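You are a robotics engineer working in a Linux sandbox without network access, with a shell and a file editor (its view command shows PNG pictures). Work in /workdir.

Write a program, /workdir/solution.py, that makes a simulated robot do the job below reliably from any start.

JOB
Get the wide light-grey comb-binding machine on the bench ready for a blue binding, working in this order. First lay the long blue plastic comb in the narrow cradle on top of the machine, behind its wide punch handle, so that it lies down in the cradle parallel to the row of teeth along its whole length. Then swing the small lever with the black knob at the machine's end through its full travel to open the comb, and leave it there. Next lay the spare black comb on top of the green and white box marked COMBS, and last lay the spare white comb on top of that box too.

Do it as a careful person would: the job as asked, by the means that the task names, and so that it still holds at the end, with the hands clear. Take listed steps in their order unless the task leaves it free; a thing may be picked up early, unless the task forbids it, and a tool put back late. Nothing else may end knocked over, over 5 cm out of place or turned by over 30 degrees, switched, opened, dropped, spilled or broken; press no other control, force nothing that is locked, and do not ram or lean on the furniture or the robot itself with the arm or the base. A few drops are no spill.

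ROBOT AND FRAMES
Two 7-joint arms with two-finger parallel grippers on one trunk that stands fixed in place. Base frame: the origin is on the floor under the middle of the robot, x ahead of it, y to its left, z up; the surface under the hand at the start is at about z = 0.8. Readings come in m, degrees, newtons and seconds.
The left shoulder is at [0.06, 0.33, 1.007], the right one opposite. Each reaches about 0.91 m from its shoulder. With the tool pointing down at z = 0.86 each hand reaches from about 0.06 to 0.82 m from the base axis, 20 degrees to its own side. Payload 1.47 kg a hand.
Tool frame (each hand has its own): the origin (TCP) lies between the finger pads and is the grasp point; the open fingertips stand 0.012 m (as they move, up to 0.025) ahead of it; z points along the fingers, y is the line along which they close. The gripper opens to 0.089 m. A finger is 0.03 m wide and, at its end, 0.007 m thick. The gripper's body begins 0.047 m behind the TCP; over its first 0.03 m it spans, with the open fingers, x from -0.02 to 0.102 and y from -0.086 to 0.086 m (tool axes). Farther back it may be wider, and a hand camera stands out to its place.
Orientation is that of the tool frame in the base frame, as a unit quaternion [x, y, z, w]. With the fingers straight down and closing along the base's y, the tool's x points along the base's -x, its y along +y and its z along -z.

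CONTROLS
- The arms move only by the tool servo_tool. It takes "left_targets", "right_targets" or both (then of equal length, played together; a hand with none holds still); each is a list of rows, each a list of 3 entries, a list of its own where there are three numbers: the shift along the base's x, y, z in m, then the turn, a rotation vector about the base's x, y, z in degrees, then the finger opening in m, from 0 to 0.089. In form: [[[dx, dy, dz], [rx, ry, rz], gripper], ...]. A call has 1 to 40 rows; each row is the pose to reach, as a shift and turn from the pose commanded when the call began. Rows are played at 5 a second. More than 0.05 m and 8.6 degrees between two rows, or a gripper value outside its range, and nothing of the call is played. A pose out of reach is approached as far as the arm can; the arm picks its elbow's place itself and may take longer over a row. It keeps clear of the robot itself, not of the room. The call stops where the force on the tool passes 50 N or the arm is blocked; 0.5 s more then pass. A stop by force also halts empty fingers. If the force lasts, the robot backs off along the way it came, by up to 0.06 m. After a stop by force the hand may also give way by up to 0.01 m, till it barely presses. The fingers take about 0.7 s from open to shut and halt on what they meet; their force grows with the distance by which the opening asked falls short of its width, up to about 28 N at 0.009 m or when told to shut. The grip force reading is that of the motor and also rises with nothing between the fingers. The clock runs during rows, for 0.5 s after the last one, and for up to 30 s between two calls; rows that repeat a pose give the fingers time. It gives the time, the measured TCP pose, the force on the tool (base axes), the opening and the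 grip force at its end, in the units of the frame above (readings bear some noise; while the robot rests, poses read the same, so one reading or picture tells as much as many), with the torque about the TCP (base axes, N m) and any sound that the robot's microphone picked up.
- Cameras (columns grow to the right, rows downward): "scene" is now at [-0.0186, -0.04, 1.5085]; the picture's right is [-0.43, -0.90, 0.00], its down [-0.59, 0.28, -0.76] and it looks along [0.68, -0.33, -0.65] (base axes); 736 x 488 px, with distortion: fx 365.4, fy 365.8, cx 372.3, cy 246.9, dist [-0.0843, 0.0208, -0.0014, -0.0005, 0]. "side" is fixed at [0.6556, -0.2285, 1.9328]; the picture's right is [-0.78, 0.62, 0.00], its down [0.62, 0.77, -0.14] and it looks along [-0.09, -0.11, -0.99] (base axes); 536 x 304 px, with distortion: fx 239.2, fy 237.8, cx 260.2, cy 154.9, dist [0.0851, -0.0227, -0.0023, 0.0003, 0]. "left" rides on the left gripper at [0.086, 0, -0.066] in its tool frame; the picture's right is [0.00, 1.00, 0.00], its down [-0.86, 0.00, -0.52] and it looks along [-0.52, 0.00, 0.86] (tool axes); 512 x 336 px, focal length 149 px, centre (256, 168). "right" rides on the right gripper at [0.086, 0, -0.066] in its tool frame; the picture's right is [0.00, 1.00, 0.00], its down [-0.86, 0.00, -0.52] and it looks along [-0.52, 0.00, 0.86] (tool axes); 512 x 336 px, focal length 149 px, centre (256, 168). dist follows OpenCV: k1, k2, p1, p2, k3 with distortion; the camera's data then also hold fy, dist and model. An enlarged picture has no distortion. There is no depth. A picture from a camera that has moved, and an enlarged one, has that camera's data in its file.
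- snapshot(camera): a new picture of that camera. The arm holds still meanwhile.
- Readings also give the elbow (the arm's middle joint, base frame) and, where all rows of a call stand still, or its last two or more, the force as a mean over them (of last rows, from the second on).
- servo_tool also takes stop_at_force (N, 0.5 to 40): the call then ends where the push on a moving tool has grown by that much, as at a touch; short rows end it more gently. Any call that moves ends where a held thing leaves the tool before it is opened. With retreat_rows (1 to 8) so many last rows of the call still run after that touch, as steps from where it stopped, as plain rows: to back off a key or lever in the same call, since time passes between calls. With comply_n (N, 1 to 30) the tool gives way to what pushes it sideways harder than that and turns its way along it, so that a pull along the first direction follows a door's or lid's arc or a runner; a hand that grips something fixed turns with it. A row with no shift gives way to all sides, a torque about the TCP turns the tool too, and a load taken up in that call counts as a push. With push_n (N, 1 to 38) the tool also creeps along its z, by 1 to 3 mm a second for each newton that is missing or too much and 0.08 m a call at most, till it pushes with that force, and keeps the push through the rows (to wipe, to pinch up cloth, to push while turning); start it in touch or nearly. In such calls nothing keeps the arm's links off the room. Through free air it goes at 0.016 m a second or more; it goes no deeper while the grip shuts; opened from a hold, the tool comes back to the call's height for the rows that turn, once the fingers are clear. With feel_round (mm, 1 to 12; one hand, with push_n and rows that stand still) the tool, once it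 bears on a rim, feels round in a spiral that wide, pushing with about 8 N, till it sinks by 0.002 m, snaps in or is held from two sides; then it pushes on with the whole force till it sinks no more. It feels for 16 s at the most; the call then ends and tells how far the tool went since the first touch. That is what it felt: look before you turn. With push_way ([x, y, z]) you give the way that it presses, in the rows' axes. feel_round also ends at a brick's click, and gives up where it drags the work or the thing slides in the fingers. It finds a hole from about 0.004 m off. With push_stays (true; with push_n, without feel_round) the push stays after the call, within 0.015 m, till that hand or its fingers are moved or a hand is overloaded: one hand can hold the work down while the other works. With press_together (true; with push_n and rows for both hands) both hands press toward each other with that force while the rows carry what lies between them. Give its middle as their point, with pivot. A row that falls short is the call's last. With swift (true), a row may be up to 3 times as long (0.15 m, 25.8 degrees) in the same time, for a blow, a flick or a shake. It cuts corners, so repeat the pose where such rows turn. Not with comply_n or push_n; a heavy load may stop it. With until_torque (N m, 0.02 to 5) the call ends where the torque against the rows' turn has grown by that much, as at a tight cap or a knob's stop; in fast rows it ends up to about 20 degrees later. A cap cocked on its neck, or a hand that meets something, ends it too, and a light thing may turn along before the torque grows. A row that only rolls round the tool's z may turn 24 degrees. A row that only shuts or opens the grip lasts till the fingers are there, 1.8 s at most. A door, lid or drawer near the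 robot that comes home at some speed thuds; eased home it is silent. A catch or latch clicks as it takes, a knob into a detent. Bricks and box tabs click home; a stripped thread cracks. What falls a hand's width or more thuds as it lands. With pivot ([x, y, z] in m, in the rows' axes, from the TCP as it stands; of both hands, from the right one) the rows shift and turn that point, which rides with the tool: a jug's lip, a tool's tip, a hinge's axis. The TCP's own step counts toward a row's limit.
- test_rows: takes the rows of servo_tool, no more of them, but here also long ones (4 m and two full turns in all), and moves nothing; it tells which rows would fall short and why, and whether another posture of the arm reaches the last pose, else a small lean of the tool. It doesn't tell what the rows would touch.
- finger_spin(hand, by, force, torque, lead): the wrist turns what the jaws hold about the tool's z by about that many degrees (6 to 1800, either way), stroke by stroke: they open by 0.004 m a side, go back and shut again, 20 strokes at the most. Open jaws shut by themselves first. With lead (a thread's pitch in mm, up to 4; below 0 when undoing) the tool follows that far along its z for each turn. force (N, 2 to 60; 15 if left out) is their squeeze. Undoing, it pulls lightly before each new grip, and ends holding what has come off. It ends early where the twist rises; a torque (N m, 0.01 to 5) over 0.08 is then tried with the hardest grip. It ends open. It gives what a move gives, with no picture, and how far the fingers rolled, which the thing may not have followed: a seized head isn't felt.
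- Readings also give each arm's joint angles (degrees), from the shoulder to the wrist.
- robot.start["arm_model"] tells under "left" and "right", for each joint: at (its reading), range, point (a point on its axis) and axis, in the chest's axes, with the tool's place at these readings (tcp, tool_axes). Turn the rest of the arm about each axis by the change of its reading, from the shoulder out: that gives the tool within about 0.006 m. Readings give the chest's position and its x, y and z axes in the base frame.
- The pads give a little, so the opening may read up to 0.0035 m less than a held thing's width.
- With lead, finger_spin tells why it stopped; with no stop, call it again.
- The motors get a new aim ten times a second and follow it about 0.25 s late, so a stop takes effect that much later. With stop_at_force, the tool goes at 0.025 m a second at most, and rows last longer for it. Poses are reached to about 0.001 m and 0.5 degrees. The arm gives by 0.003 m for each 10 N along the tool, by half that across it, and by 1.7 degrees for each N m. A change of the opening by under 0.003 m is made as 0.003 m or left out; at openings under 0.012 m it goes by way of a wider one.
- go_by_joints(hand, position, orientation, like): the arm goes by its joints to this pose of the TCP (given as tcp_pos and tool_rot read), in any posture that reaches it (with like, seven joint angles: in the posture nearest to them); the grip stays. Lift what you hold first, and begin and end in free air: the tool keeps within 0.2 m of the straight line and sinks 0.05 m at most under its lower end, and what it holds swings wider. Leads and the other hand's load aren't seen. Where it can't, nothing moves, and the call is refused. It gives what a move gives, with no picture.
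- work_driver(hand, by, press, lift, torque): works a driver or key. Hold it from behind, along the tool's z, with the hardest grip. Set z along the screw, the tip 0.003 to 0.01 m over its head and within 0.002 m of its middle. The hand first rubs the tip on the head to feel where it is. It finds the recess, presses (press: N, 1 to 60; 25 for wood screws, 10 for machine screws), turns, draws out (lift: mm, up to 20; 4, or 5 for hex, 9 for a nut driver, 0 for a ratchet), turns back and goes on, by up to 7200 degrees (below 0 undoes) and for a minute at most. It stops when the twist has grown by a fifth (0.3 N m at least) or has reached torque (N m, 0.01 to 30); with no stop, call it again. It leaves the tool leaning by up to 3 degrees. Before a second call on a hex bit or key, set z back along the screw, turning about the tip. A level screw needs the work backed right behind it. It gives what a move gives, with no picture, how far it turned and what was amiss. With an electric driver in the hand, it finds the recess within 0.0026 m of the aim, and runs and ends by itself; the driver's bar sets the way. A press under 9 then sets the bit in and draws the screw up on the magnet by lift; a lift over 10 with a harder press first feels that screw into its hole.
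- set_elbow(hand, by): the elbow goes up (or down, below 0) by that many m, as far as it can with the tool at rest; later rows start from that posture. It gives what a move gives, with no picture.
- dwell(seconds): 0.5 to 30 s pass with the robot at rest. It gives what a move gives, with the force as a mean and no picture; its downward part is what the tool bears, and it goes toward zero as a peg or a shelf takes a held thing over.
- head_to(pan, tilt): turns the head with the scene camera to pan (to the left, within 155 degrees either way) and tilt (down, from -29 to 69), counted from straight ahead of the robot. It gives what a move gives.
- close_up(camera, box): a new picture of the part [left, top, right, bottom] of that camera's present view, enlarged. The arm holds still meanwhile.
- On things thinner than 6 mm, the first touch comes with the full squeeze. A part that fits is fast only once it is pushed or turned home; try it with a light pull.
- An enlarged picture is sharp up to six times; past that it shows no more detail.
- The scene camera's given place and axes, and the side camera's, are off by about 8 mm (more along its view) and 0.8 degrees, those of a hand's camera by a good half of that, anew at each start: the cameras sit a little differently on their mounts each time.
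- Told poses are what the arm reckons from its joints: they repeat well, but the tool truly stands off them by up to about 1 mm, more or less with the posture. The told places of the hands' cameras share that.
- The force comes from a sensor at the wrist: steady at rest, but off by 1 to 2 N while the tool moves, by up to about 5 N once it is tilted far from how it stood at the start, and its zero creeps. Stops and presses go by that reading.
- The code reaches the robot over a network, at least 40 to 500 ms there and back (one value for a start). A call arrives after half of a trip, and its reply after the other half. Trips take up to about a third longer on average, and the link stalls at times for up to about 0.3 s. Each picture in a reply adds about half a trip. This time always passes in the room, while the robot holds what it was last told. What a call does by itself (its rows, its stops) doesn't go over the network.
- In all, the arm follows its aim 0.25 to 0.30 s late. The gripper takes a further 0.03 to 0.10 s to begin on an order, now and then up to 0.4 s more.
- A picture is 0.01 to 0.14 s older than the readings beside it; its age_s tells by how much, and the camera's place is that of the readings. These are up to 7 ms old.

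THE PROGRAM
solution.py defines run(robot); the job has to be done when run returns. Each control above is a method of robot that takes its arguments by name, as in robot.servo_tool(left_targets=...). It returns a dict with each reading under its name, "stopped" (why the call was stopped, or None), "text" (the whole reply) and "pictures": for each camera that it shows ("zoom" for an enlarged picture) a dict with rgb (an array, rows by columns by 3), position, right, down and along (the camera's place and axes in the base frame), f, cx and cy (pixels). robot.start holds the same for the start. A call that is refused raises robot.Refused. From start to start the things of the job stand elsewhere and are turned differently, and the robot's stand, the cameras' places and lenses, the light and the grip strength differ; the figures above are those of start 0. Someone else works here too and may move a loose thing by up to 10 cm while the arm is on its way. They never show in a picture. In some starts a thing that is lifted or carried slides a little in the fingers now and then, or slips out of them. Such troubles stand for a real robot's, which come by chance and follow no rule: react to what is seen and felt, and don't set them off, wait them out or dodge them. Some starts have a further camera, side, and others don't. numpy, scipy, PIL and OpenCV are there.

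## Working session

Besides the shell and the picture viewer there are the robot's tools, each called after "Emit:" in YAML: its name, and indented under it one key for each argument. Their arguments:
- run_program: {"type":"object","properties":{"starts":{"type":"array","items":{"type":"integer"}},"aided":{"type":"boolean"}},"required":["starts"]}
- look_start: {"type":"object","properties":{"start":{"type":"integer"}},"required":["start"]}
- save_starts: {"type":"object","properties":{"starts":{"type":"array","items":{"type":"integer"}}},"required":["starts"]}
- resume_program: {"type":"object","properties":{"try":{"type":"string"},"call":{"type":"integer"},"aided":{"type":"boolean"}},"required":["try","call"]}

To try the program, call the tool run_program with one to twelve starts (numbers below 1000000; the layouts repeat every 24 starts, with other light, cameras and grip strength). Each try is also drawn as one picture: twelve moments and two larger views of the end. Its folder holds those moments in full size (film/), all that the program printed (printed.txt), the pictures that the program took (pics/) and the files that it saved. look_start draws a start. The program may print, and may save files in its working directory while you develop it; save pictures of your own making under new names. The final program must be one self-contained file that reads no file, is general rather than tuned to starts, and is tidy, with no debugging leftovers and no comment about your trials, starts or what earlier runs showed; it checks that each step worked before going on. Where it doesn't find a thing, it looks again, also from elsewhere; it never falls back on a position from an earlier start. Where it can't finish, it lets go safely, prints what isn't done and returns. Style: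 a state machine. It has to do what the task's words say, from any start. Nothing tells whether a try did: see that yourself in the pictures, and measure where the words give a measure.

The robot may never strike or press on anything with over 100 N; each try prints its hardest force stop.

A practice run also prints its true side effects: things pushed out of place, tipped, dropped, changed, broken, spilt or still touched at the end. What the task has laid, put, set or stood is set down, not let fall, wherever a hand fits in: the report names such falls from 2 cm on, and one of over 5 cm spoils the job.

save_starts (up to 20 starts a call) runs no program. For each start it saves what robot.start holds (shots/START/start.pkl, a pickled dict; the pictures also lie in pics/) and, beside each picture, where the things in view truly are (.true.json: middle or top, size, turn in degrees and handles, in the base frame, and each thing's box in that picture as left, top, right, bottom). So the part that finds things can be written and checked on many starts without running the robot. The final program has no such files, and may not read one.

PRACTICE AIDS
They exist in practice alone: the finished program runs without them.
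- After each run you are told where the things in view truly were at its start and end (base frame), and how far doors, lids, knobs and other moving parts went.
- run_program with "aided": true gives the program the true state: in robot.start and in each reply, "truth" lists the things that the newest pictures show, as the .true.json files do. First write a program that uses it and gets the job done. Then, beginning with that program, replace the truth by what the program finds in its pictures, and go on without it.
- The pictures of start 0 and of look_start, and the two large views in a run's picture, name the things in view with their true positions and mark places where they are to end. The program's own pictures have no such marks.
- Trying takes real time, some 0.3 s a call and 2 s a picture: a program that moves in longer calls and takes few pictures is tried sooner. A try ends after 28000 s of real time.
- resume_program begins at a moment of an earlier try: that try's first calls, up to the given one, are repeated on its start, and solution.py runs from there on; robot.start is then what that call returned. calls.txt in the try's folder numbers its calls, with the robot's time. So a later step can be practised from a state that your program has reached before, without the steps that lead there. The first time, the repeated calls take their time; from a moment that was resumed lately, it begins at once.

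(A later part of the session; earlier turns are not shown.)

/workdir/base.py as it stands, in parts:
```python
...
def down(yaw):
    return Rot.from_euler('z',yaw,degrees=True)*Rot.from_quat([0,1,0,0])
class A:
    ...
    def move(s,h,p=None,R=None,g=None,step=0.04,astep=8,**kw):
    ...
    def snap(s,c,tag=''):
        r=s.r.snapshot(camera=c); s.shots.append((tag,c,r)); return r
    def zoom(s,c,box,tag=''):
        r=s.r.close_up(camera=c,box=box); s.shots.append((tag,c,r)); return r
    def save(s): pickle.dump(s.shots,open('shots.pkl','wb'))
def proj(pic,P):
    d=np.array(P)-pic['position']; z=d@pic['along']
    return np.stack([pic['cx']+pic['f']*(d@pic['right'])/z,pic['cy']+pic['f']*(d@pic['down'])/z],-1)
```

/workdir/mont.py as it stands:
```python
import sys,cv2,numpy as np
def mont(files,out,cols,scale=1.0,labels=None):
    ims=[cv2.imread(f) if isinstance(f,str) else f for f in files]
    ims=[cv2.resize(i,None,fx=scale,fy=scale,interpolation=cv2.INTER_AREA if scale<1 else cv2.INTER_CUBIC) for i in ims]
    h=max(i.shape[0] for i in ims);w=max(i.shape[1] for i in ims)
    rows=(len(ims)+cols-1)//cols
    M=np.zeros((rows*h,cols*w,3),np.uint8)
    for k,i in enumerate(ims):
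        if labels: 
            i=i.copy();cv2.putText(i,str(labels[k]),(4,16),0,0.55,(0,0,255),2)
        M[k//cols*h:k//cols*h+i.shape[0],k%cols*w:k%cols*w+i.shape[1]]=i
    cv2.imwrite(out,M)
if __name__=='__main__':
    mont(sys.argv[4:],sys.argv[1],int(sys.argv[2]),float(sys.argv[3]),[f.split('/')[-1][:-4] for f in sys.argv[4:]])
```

View /workdir/v/a.png

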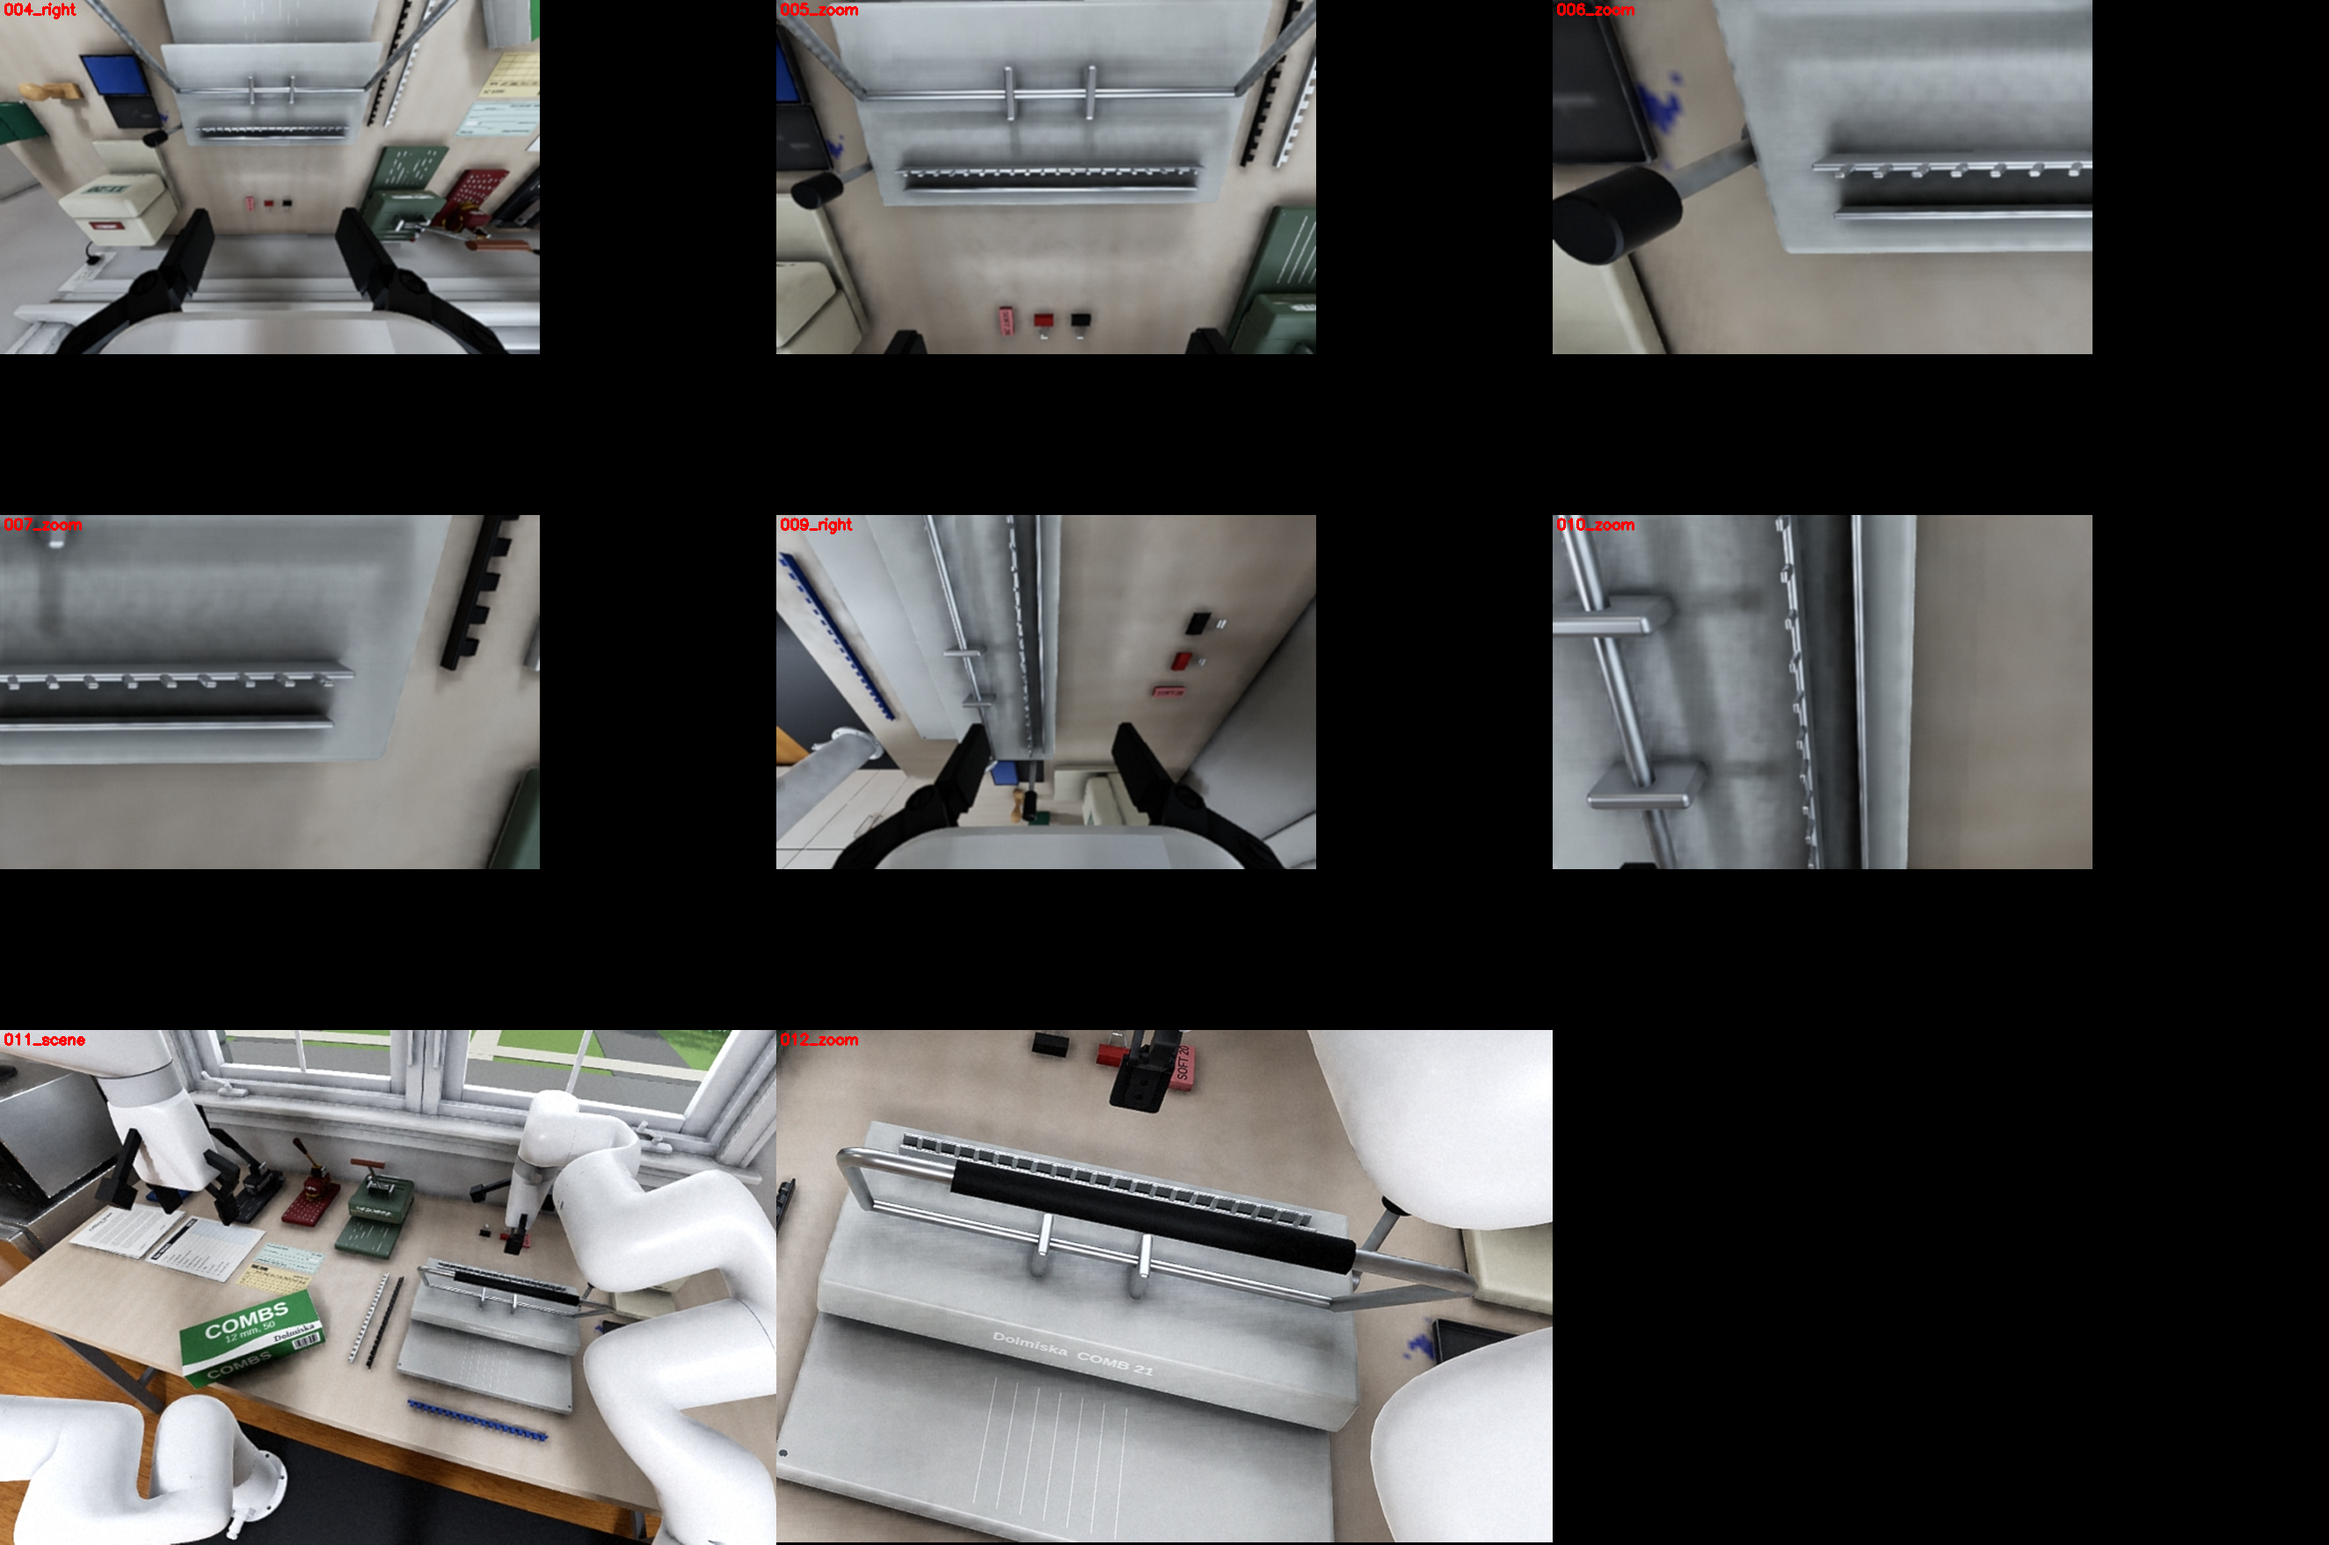

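```bash
cd /workdir; cat base.py > solution.py; cat >> solution.py <<'E'
def run(robot):
    a=A(robot)
    a.move('left',[0.3,0.5,1.2])
    def z(P,w,h='right',tag=''):
        pic=dict(a.snapc)
        u,v=proj(pic,P); hh=w*336/512
        u=np.clip(u,w/2,512-w/2); v=np.clip(v,hh/2,336-hh/2)
        r=a.zoom(h,[int(u-w/2),int(v-hh/2),int(u+w/2),int(v+hh/2)],tag)
    def sn(h='right'):
        a.snapc=a.snap(h)['pictures'][h]
    a.move('right',[0.5,-0.05,1.15],down(-45))
    a.move('right',[0.6,-0.05,1.1],down(-90))
    a.move('right',[0.6,0.10,1.0],down(-90))
    a.move('right',[0.6,0.12,0.915],down(-90))
    sn(); z([0.6,0.09,0.88],86)
    a.move('right',[0.6,0.02,0.925],down(-90),g=0.012)
    sn(); z([0.6,0.09,0.88],86); z([0.6,0.02,0.91],86)
    a.move('right',[0.68,0.0,0.95],down(-90))
    sn(); z([0.6,0.085,0.88],86)
    a.move('right',[0.70,0.0,0.84],down(-90),g=0.0)
    a.move('right',[0.70,0.0,0.84],down(-90),g=0.0)
    a.move('right',[0.70,0.0,0.81],down(-90),stop_at_force=3)
    print(a.last['text'])
    a.move('right',[0.70,0.0,0.84],down(-90),g=0.03)
    a.move('right',[0.70,0.0,0.84],down(-90),g=0.03)
    a.move('right',[0.70,0.0,0.81],down(-90),stop_at_force=3)
    print(a.last['text'])
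    a.move('right',[0.70,0.0,0.84],down(-90),g=0.012)
    a.move('right',[0.70,0.0,0.84],down(-90),g=0.012)
    a.move('right',[0.70,0.0,0.81],down(-90),stop_at_force=3)
    print(a.last['text'])
    a.move('right',[0.70,0.0,0.95],down(-90),g=0.05)
    a.move('right',[0.65,-0.05,1.14],down(-90))
    a.move('right',[0.28,-0.05,1.14],down(-90))
    a.move('right',[0.28,0.04,0.86],down(-90))
    sn(); z([0.28,0.08,0.806],86); z([0.28,0.02,0.806],86)
    a.move('right',[0.28,-0.05,0.86],down(-45))
    sn(); z([0.28,-0.05,0.806],86)
    a.save()
E
```

```text
(no output)
```

Emit:
run_program:
  starts: [1]
  aided: true

```text
start 1: the program ran to its end; ended at 40 s after 33 calls; force stops 0; side effects: none; picture: runs/005_start1/film.png
truly, at the start (base frame, m): binding comb middle [0.28, -0.05, 0.806], turned 90.0 degrees; comb cradle top [0.6, -0.05, 0.875], turned -90.0 degrees; comb opening lever middle [0.59, -0.238, 0.928], turned to 0.0 degrees (shut 0.0, open 70.0); binding comb middle [0.47, 0.19, 0.806], turned 0.0 degrees; comb box middle [0.32, 0.451, 0.83], turned -49.0 degrees; binding comb middle [0.47, 0.23, 0.806], turned 0.0 degrees; comb binder lever middle [0.441, -0.05, 1.011], turned to -0.0 degrees (shut 0.0, open 55.0); comb binder middle [0.485, -0.05, 0.846], turned -90.0 degrees; ink pad middle [0.536, -0.37, 0.808], turned -90.0 degrees
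truly, at the end (base frame, m): binding comb middle [0.28, -0.05, 0.806], turned 90.0 degrees; comb cradle top [0.6, -0.05, 0.875], turned -90.0 degrees; comb opening lever middle [0.59, -0.238, 0.928], turned to 0.0 degrees (shut 0.0, open 70.0); binding comb middle [0.47, 0.19, 0.806], turned 0.0 degrees; comb box middle [0.32, 0.451, 0.83], turned -49.0 degrees; binding comb middle [0.47, 0.23, 0.806], turned 0.0 degrees; comb binder lever middle [0.441, -0.05, 1.011], turned to -0.0 degrees (shut 0.0, open 55.0); comb binder middle [0.485, -0.05, 0.846], turned -90.0 degrees; ink pad middle [0.536, -0.37, 0.808], turned -90.0 degrees; time card middle [0.506, 0.51, 0.801], turned -90.0 degrees
truly, parts that move: comb opening lever turns from 0 (shut) to 70 (open) degrees: 0 at the start, 0 to 0 on the way, 0 at the end; comb binder lever turns from 0 (shut) to 55 (open) degrees: -0 at the start, -0 to 2.5 on the way, -0 at the end; check writer lever turns from 0 (shut) to 55 (open) degrees: -0 at the start, -0 to -0 on the way, -0 at the end; time stamp print bar slides from 0 (shut) to 2 (open) mm: -0 at the start, -0 to -0 on the way, -0 at the end

move right [0.7  0.   0.84] err [-0.003   0.008   0.0048] 1.0 None [-0.2, 0.2, -0.1] 0.012 [32.2, 72.1, -20.2, 24.7, 19.4, 84.0, -66.9] []
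move right [0.7  0.   0.84] err [-0.003   0.0125  0.0148] 1.9 stopped in row 2 (right hand): the arm was blocked (forearm on something outside); the commanded pose is now the measured one [-0.1, 0.0, 0.1] 0.012 [31.9, 72.7, -19.9, 22.0, 19.3, 85.2, -66.7] []
move right [0.7  0.   0.81] err [-0.0004  0.0119  0.0252] 1.7 stopped in row 2 (right hand): the force on the tool changed by as much as was asked; the commanded pose now lies on the row's line, as far along as the tool got [-0.2, -0.3, -0.4] 0.012 [32.1, 71.1, -16.9, 28.1, 16.7, 80.5, -66.7] []
t: 29.6
left_tcp_pos: [0.2987, 0.5009, 1.2003]
left_tool_rot: [0.001, 1.0, 0.001, 0.0]
left_contact_force: [0.2, -0.2, 0.0]
left_torque: [0.02, 0.03, 0.0]
left_grip_width: 0.0887
left_grip_force: 0.1
left_joint angles: [63.7, -59.1, -35.8, 99.9, -38.9, 126.8, -162.4]
left_elbow: [-0.0141, 0.549, 1.1942]
right_tcp_pos: [0.6996, 0.0119, 0.8352]
right_tool_rot: [0.702, 0.712, 0.013, -0.001]
right_contact_force: [-0.2, -0.3, -0.4]
right_torque: [0.05, -0.03, 0.0]
right_grip_width: 0.012
right_grip_force: 0.1
right_joint angles: [32.1, 71.1, -16.9, 28.1, 16.7, 80.5, -66.7]
right_elbow: [0.3171, -0.1871, 1.054]
right joints allow a turn about the tool's z of: [240.0, -110.0]
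the right forearm leant on something, up to 36 N
chest position: [-0.0009, 0.0003, 1.007]
chest axes: [[1.0, 0.0, 0.0009], [0.0, 1.0, -0.0004], [-0.0009, 0.0004, 1.0]]
head pan, tilt: [17.2, 49.4]
hardest press of base, trunk or arm so far: 57 N
stops so far: 4
stopped in row 2 (right hand): the force on the tool changed by as much as was asked; the commanded pose now lies on the row's line, as far along as the tool got
move right [0.7  0.   0.95] err [-0.0019  0.0033 -0.0923] 0.74 None [-0.3, -0.2, 0.6] 0.05 [30.7, 71.8, -16.0, 22.7, 15.2, 85.7, -65.8] []
move right [ 0.65 -0.05  1.14] err [ 0.0247  0.0251 -0.1574] 0.18 None [0.5, -0.7, 0.0] 0.05 [30.1, 60.6, -18.2, 22.3, 15.8, 97.9, -66.9] []
move right [ 0.28 -0.05  1.14] err [-0.0007  0.0002 -0.0002] 0.16 None [0.3, -0.1, -0.1] 0.05 [61.7, -22.1, -7.3, 110.0, -2.8, 91.8, -35.3] []
move right [0.28 0.04 0.86] err [ 0.0001 -0.0002  0.0006] 0.2 None [0.3, -0.4, -0.2] 0.05 [61.6, 1.6, -2.4, 134.1, 0.1, 44.5, -31.0] []
move right [ 0.28 -0.05  0.86] err [-0.0002  0.0002 -0.0004] 0.46 None [0.0, -0.3, 0.0] 0.05 [62.9, -12.6, -11.3, 149.5, -3.3, 42.5, -80.4] []
```

```bash
cd /workdir; grep -E "^move|stopped|leant|tcp_pos" runs/005_start1/printed.txt | grep -v left_tcp | cut -c1-330; python3 mont.py v/a.png 4 0.9 $(ls runs/005_start1/pics/*.png | grep -v /000_)
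```

```text
move left [0.3 0.5 1.2] err [-0.0005  0.0011  0.    ] 0.36 None [0.1, -0.5, 0.0] 0.0887 [63.7, -59.3, -35.8, 99.8, -38.9, 126.8, -162.5] []
move right [ 0.5  -0.05  1.15] err [ 0.0002  0.0001 -0.0001] 0.49 None [-0.3, -0.3, 0.0] 0.0887 [60.4, 14.9, -35.4, 70.6, 8.5, 97.4, -107.9] []
move right [ 0.6  -0.05  1.1 ] err [-0.0001 -0.0007  0.0006] 0.44 None [0.4, 0.0, 0.3] 0.0887 [48.0, 36.7, -41.1, 49.9, 23.3, 99.5, -72.9] []
move right [0.6 0.1 1. ] err [-0.0009 -0.028   0.0174] 0.3 None [0.1, -0.4, 0.0] 0.0887 [42.6, 58.6, -31.0, 21.3, 26.8, 102.4, -58.7] []
move right [0.6   0.12  0.915] err [-0.0008  0.0002 -0.0003] 0.27 None [0.0, -0.5, -0.7] 0.0887 [49.5, 62.9, -33.5, 32.9, 29.6, 88.9, -57.8] []
move right [0.6   0.02  0.925] err [0.0007 0.     0.0002] 0.23 None [0.4, -0.4, -0.1] 0.0116 [58.0, 43.3, -40.2, 70.7, 27.5, 75.2, -70.9] []
move right [0.68 0.   0.95] err [-0.0061  0.0006 -0.0018] 0.41 None [-0.1, -0.2, -0.4] 0.0116 [33.1, 66.7, -31.6, 18.0, 28.8, 97.4, -66.7] []
move right [0.7  0.   0.84] err [-0.0036  0.0018  0.0139] 0.2 stopped in row 3 (right hand): the arm was blocked (forearm on something outside); the commanded pose is now the measured one [0.3, 0.4, 0.0] 0.0 [33.9, 71.6, -29.3, 25.5, 27.8, 85.9, -68.1] []
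move right [0.7  0.   0.84] err [-0.0031  0.0066  0.0256] 1.32 stopped in row 2 (right hand): the arm was blocked (forearm on something outside); the commanded pose is now the measured one [-0.1, -0.2, -0.5] 0.0 [35.6, 68.4, -29.7, 30.2, 27.8, 83.7, -69.2] []
move right [0.7  0.   0.81] err [-0.0002  0.0023  0.015 ] 0.83 stopped in row 2 (right hand): the force on the tool changed by as much as was asked; the commanded pose now lies on the row's line, as far along as the tool got [0.0, -0.4, 0.0] 0.0 [36.3, 69.9, -28.9, 34.4, 27.4, 78.8, -69.8] []
right_tcp_pos: [0.6998, 0.0023, 0.825]
the right forearm leant on something, up to 18 N
stopped in row 2 (right hand): the force on the tool changed by as much as was asked; the commanded pose now lies on the row's line, as far along as the tool got
move right [0.7  0.   0.84] err [-0.0041  0.0075  0.0087] 1.01 None [0.5, -0.4, -0.1] 0.03 [32.8, 72.6, -24.5, 23.6, 23.6, 85.3, -67.7] []
move right [0.7  0.   0.84] err [-0.0032  0.0128  0.019 ] 1.97 stopped in row 2 (right hand): the arm was blocked (forearm on something outside); the commanded pose is now the measured one [-0.1, -0.3, 0.0] 0.03 [32.4, 73.2, -24.1, 20.9, 23.5, 86.1, -67.2] []
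move right [0.7  0.   0.81] err [0.0029 0.0072 0.0192] 1.7 stopped in row 2 (right hand): the force on the tool changed by as much as was asked; the commanded pose now lies on the row's line, as far along as the tool got [0.2, -0.2, -0.3] 0.03 [34.1, 70.5, -23.3, 31.4, 22.4, 78.8, -68.2] []
right_tcp_pos: [0.7029, 0.0072, 0.8292]
the right forearm leant on something, up to 47 N
stopped in row 2 (right hand): the force on the tool changed by as much as was asked; the commanded pose now lies on the row's line, as far along as the tool got
move right [0.7  0.   0.84] err [-0.003   0.008   0.0048] 1.0 None [-0.2, 0.2, -0.1] 0.012 [32.2, 72.1, -20.2, 24.7, 19.4, 84.0, -66.9] []
move right [0.7  0.   0.84] err [-0.003   0.0125  0.0148] 1.9 stopped in row 2 (right hand): the arm was blocked (forearm on something outside); the commanded pose is now the measured one [-0.1, 0.0, 0.1] 0.012 [31.9, 72.7, -19.9, 22.0, 19.3, 85.2, -66.7] []
move right [0.7  0.   0.81] err [-0.0004  0.0119  0.0252] 1.7 stopped in row 2 (right hand): the force on the tool changed by as much as was asked; the commanded pose now lies on the row's line, as far along as the tool got [-0.2, -0.3, -0.4] 0.012 [32.1, 71.1, -16.9, 28.1, 16.7, 80.5, -66.7] []
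right_tcp_pos: [0.6996, 0.0119, 0.8352]
the right forearm leant on something, up to 36 N
stopped in row 2 (right hand): the force on the tool changed by as much as was asked; the commanded pose now lies on the row's line, as far along as the tool got
move right [0.7  0.   0.95] err [-0.0019  0.0033 -0.0923] 0.74 None [-0.3, -0.2, 0.6] 0.05 [30.7, 71.8, -16.0, 22.7, 15.2, 85.7, -65.8] []
move right [ 0.65 -0.05  1.14] err [ 0.0247  0.0251 -0.1574] 0.18 None [0.5, -0.7, 0.0] 0.05 [30.1, 60.6, -18.2, 22.3, 15.8, 97.9, -66.9] []
move right [ 0.28 -0.05  1.14] err [-0.0007  0.0002 -0.0002] 0.16 None [0.3, -0.1, -0.1] 0.05 [61.7, -22.1, -7.3, 110.0, -2.8, 91.8, -35.3] []
move right [0.28 0.04 0.86] err [ 0.0001 -0.0002  0.0006] 0.2 None [0.3, -0.4, -0.2] 0.05 [61.6, 1.6, -2.4, 134.1, 0.1, 44.5, -31.0] []
move right [ 0.28 -0.05  0.86] err [-0.0002  0.0002 -0.0004] 0.46 None [0.0, -0.3, 0.0] 0.05 [62.9, -12.6, -11.3, 149.5, -3.3, 42.5, -80.4] []
```

View /workdir/v/a.png

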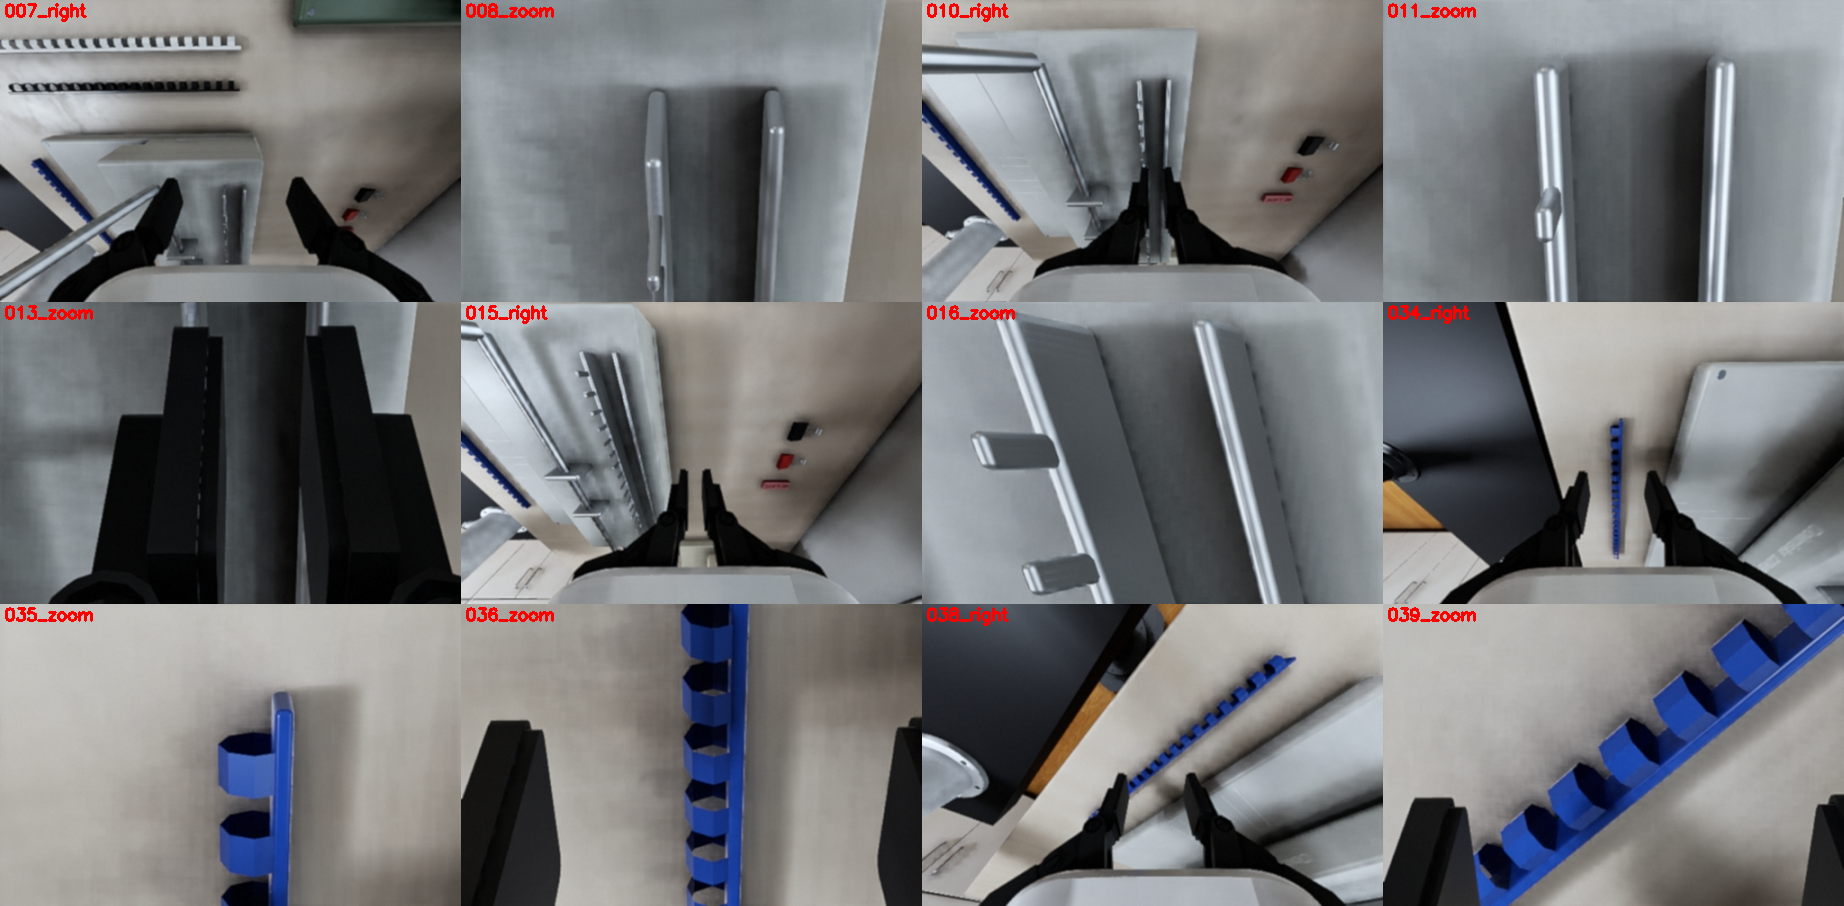

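View /workdir/runs/005_start1/film.png

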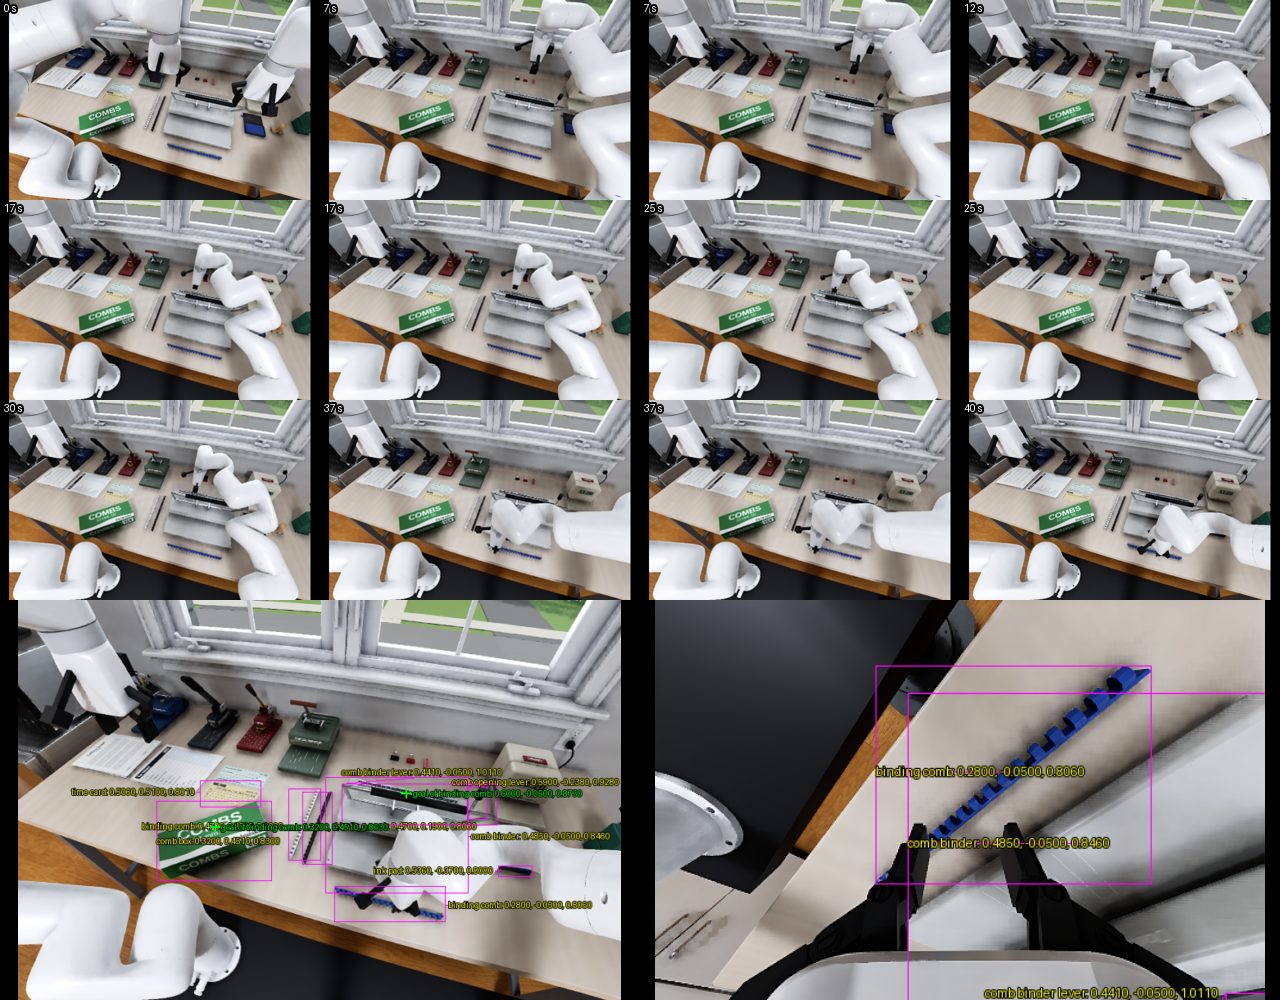

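```bash
cd /workdir; cat > k0.py <<'E'
import pickle,numpy as np
from scipy.spatial.transform import Rotation as Rot
np.set_printoptions(precision=4,suppress=True,linewidth=150)
for s in (0,7):
  d=pickle.load(open(f'shots/{s}/start.pkl','rb'))
  for h in ('left','right'):
    m=d['arm_model'][h]
    P=np.array(m['point']);A=np.array(m['axis']);q=np.radians(m['at'])
    R=np.eye(3);t=np.zeros(3);Ps=[];As=[]
    for i in range(7):
        Ps.append(R@P[i]+t);As.append(R@A[i])
        Ri=Rot.from_rotvec(-q[i]*A[i]/np.linalg.norm(A[i])).as_matrix()
        t=t+R@(P[i]-Ri@P[i]);R=R@Ri
    print(s,h);print(np.c_[np.array(Ps),np.array(As)]);print(R@m['tcp']+t,(R@np.array(m['tool_axes']).T).T.ravel())
E
python3 k0.py; python3 - <<'E'
import cv2
from mont import mont
mont([f'shots/{s}/pics/000_side.png' for s in (1,3,7,15,18,13)],'v/a.png',3,1.15,[1,3,7,15,18,13])
E
```

```text
0 left
[[ 0.06    0.33    0.      0.      0.     -1.    ]
 [ 0.06    0.33    0.     -0.      1.      0.    ]
 [ 0.06    0.33    0.293  -0.0001 -0.     -1.    ]
 [ 0.1125  0.33    0.293  -0.0002  1.      0.    ]
 [ 0.035   0.33    0.6355 -0.0002 -0.     -1.    ]
 [ 0.035   0.33    0.6355 -0.0002  1.      0.    ]
 [-0.0409  0.33    0.7326 -0.0001  0.0001 -1.    ]]
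[-0.0409  0.3301  0.8824] [-1.     -0.0002  0.0001  0.0002 -1.     -0.0001  0.0001 -0.0001  1.    ]
0 right
[[ 0.06   -0.33    0.      0.      0.      1.    ]
 [ 0.06   -0.33    0.     -0.      1.      0.    ]
 [ 0.0601 -0.33    0.293  -0.      0.      1.    ]
 [ 0.1125 -0.3299  0.293   0.      1.      0.    ]
 [ 0.0349 -0.33    0.6355  0.0001  0.      1.    ]
 [ 0.0349 -0.33    0.6355  0.0001  1.      0.    ]
 [-0.041  -0.33    0.7326  0.0001 -0.0001  1.    ]]
[-0.041  -0.3299  0.8824] [-1.      0.0001  0.0001 -0.0001 -1.     -0.0001  0.0001 -0.0001  1.    ]
7 left
[[ 0.06    0.33    0.      0.      0.     -1.    ]
 [ 0.06    0.33    0.     -0.0001  1.      0.    ]
 [ 0.06    0.33    0.293  -0.0001 -0.0001 -1.    ]
 [ 0.1125  0.3299  0.293   0.      1.     -0.    ]
 [ 0.035   0.33    0.6355 -0.     -0.     -1.    ]
 [ 0.035   0.33    0.6355 -0.0001  1.     -0.0001]
 [-0.041   0.33    0.7324 -0.     -0.     -1.    ]]
[-0.041   0.3301  0.8822] [-1.     -0.0001  0.      0.0001 -1.      0.      0.      0.      1.    ]
7 right
[[ 0.06   -0.33    0.      0.      0.      1.    ]
 [ 0.06   -0.33    0.      0.0001  1.      0.    ]
 [ 0.06   -0.33    0.293  -0.0001 -0.      1.    ]
 [ 0.1124 -0.33    0.293   0.      1.      0.    ]
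 [ 0.0349 -0.33    0.6355 -0.0001  0.      1.    ]
 [ 0.0349 -0.33    0.6355 -0.      1.     -0.    ]
 [-0.0411 -0.33    0.7325 -0.      0.      1.    ]]
[-0.0411 -0.3301  0.8823] [-1. -0. -0.  0. -1.  0. -0.  0.  1.]
```

View /workdir/v/a.png

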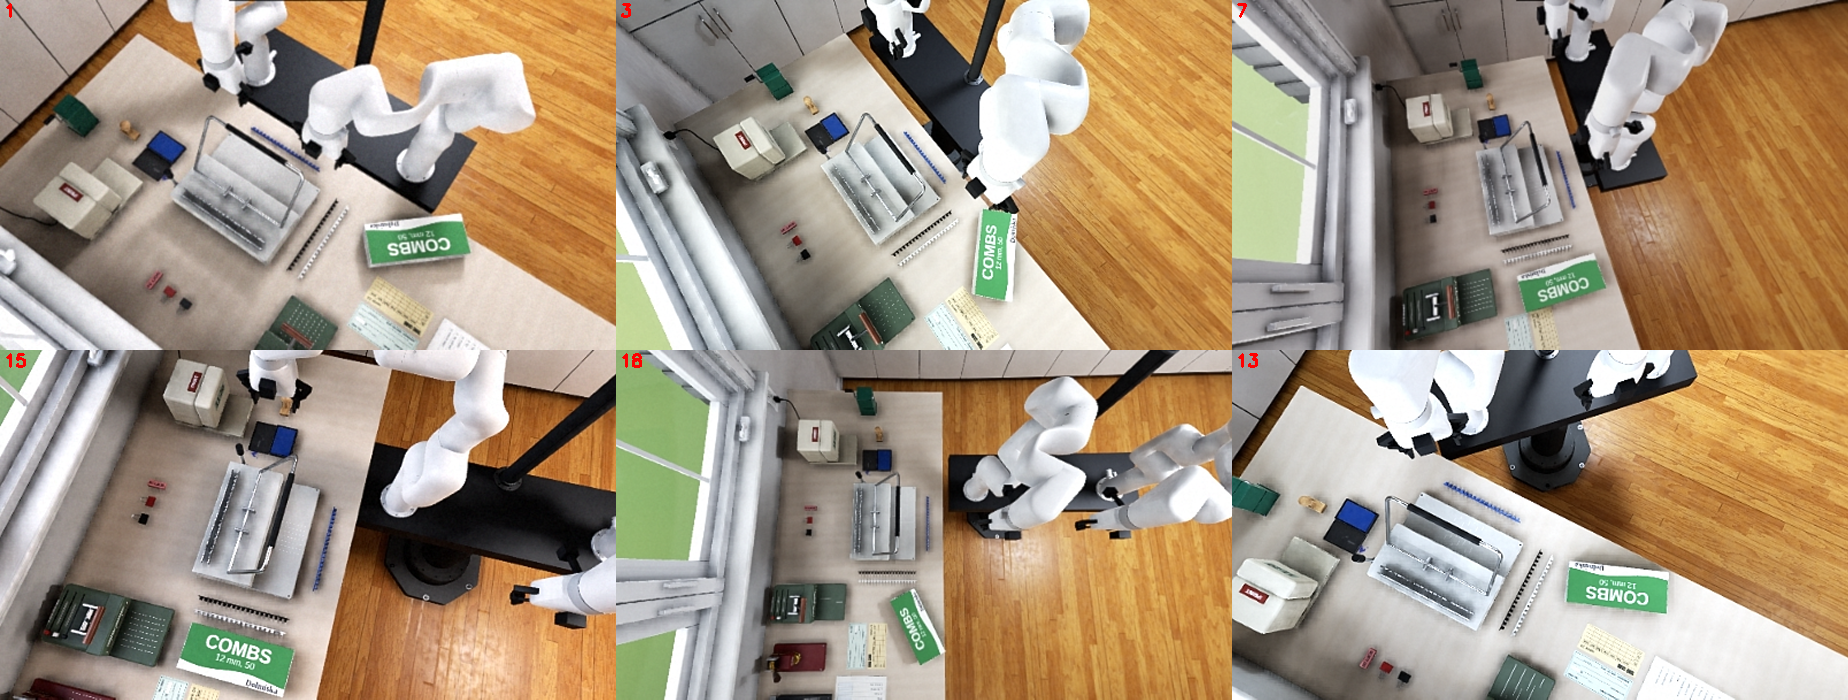

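```bash
cd /workdir; cat > kin.py <<'E'
import numpy as np
from scipy.spatial.transform import Rotation as Rot
def unit(v):
    v=np.asarray(v,float); return v/np.linalg.norm(v,axis=-1,keepdims=True)
def skew(a): return np.array([[0,-a[2],a[1]],[a[2],0,-a[0]],[-a[1],a[0],0]])
class Arm:
    def __init__(s,start,hand):
        m=start['arm_model'][hand]
        R=np.array(start['chest axes']).T; t=np.array(start['chest position'])
        s.points=[];s.axes=[]
        for p,a,q in zip(np.array(m['point']),unit(m['axis']),np.radians(m['at'])):
            s.points.append(R@p+t);s.axes.append(R@a)
            back=Rot.from_rotvec(-q*a).as_matrix()
            t=t+R@(p-back@p);R=R@back
        s.points=np.array(s.points);s.axes=unit(s.axes)
        s.tcp=R@m['tcp']+t; s.tool=Rot.from_matrix(R@np.array(m['tool_axes']).T).as_matrix()
        s.range=np.radians(m['range']); s.shoulder=s.points[0]
    def links(s,q):
        q=np.atleast_2d(q);n=len(q)
        R=np.tile(np.eye(3),(n,1,1));t=np.zeros((n,3));Rs=[];ts=[]
        for i in range(7):
            K=skew(s.axes[i])
            Ri=np.eye(3)+np.sin(q[:,i,None,None])*K+(1-np.cos(q[:,i,None,None]))*(K@K)
            t=t+np.einsum('nij,nj->ni',R,s.points[i]-Ri@s.points[i]);R=R@Ri
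            Rs.append(R);ts.append(t)
        return np.stack(Rs,1),np.stack(ts,1)
    def fk(s,q):
        R,t=s.links(q); return R[:,6]@s.tcp+t[:,6],R[:,6]@s.tool
    def ik(s,p,R,q0,free=(0,1,3,4,5,6),iters=40):
        q=np.array(np.atleast_2d(q0),float);free=list(free)
        for _ in range(iters):
            L,t=s.links(q);pp=L[:,6]@s.tcp+t[:,6];RR=L[:,6]@s.tool
            e=np.c_[p-pp,0.3*Rot.from_matrix(R@RR.transpose(0,2,1)).as_rotvec()]
            a=np.einsum('nkij,kj->nki',L,s.axes);c=np.einsum('nkij,kj->nki',L,s.points)+t
            J=np.concatenate([np.cross(a,pp[:,None]-c),0.3*a],2)[:,free]
            H=J@J.transpose(0,2,1)+1e-4*np.eye(len(free))
            dq=np.linalg.solve(H,J@e[...,None])[...,0]
            dq*=np.minimum(1,0.4/np.maximum(np.abs(dq).max(1),1e-9))[:,None]
            q[:,free]+=dq
        return q,np.linalg.norm(e,axis=1)
    def solve(s,p,R,j3=0):
        az=np.arctan2(*(np.array(p)-s.shoulder)[[1,0]]);sg=s.axes[0][2]
        q0=np.array([az*sg,0.3,np.radians(j3),1.4,0,1.4,0])
        _,R0=s.fk(q0); x=R0[0].T@R[:,0]; q0[6]=np.arctan2(x[1],x[0])*sg
        q,e=s.ik(np.array(p),R,q0); q=(q[0]+np.pi)%(2*np.pi)-np.pi
        return q,e[0]
E
cat base.py kin.py > solution.py; cat >> solution.py <<'E'
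import time
def run(robot):
    a=A(robot); arms={h:Arm(robot.start,h) for h in('left','right')}
    def go(h,p,R,j3=0):
        q,e=arms[h].solve(p,R.as_matrix(),j3); t=a.last['t']
        try: a.last=robot.go_by_joints(hand=h,position=list(p),orientation=R.as_quat().tolist(),like=np.degrees(q).tolist())
        except robot.Refused as x: print('refused',x); return
        print('go',h,p,np.degrees(q).round(1),round(e,4),'->',a.last[h+'_joint angles'],a.last[h+'_tcp_pos'],round(a.last['t']-t,1),a.last['stopped'])
    def sn(c):
        r=robot.snapshot(camera=c); a.shots.append((dict(a.last),c,r)); return r['pictures'][c]
    def zm(c,box):
        r=robot.close_up(camera=c,box=box); a.shots.append((dict(a.last),c,r))
    go('left',[0.25,0.62,1.15],down(-120))
    print(a.last['text'])
    go('right',[0.45,-0.6,1.15],down(150))
    a.last=robot.head_to(pan=-55,tilt=25); print(a.last.keys()); sn('scene'); sn('side')
    a.last=robot.head_to(pan=70,tilt=30); sn('scene')
    go('right',[0.55,-0.15,1.13],down(-160))
    a.last=robot.head_to(pan=-35,tilt=25); sn('scene'); sn('side')
    # left camera looks at right arm
    R=Rot.from_euler('x',-55,degrees=True)*down(-90)
    go('left',[0.4,0.22,1.2],R); sn('left')
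    go('right',[0.45,-0.15,1.13],down(-90)); sn('left')
    a.move('right',g=0.02);a.move('right',g=0.02)
    pic=sn('left'); u,v=proj(pic,[0.45,-0.15,1.17]); zm('left',[int(u-75),int(v-50),int(u+75),int(v+50)])
    go('right',[0.45,-0.15,1.13],down(180)); 
    pic=sn('left'); u,v=proj(pic,[0.45,-0.15,1.2]); zm('left',[int(u-105),int(v-70),int(u+105),int(v+70)])
    go('left',[0.55,0.3,1.13],down(180))
    R=Rot.from_euler('x',55,degrees=True)*down(90)
    go('right',[0.4,-0.12,1.2],R); sn('right'); sn('side')
    go('right',[0.4,-0.3,1.15],down(180),j3=30); 
    go('right',[0.4,-0.3,1.15],down(180),j3=-30); 
    a.save()
E
```

```text
(no output)
```

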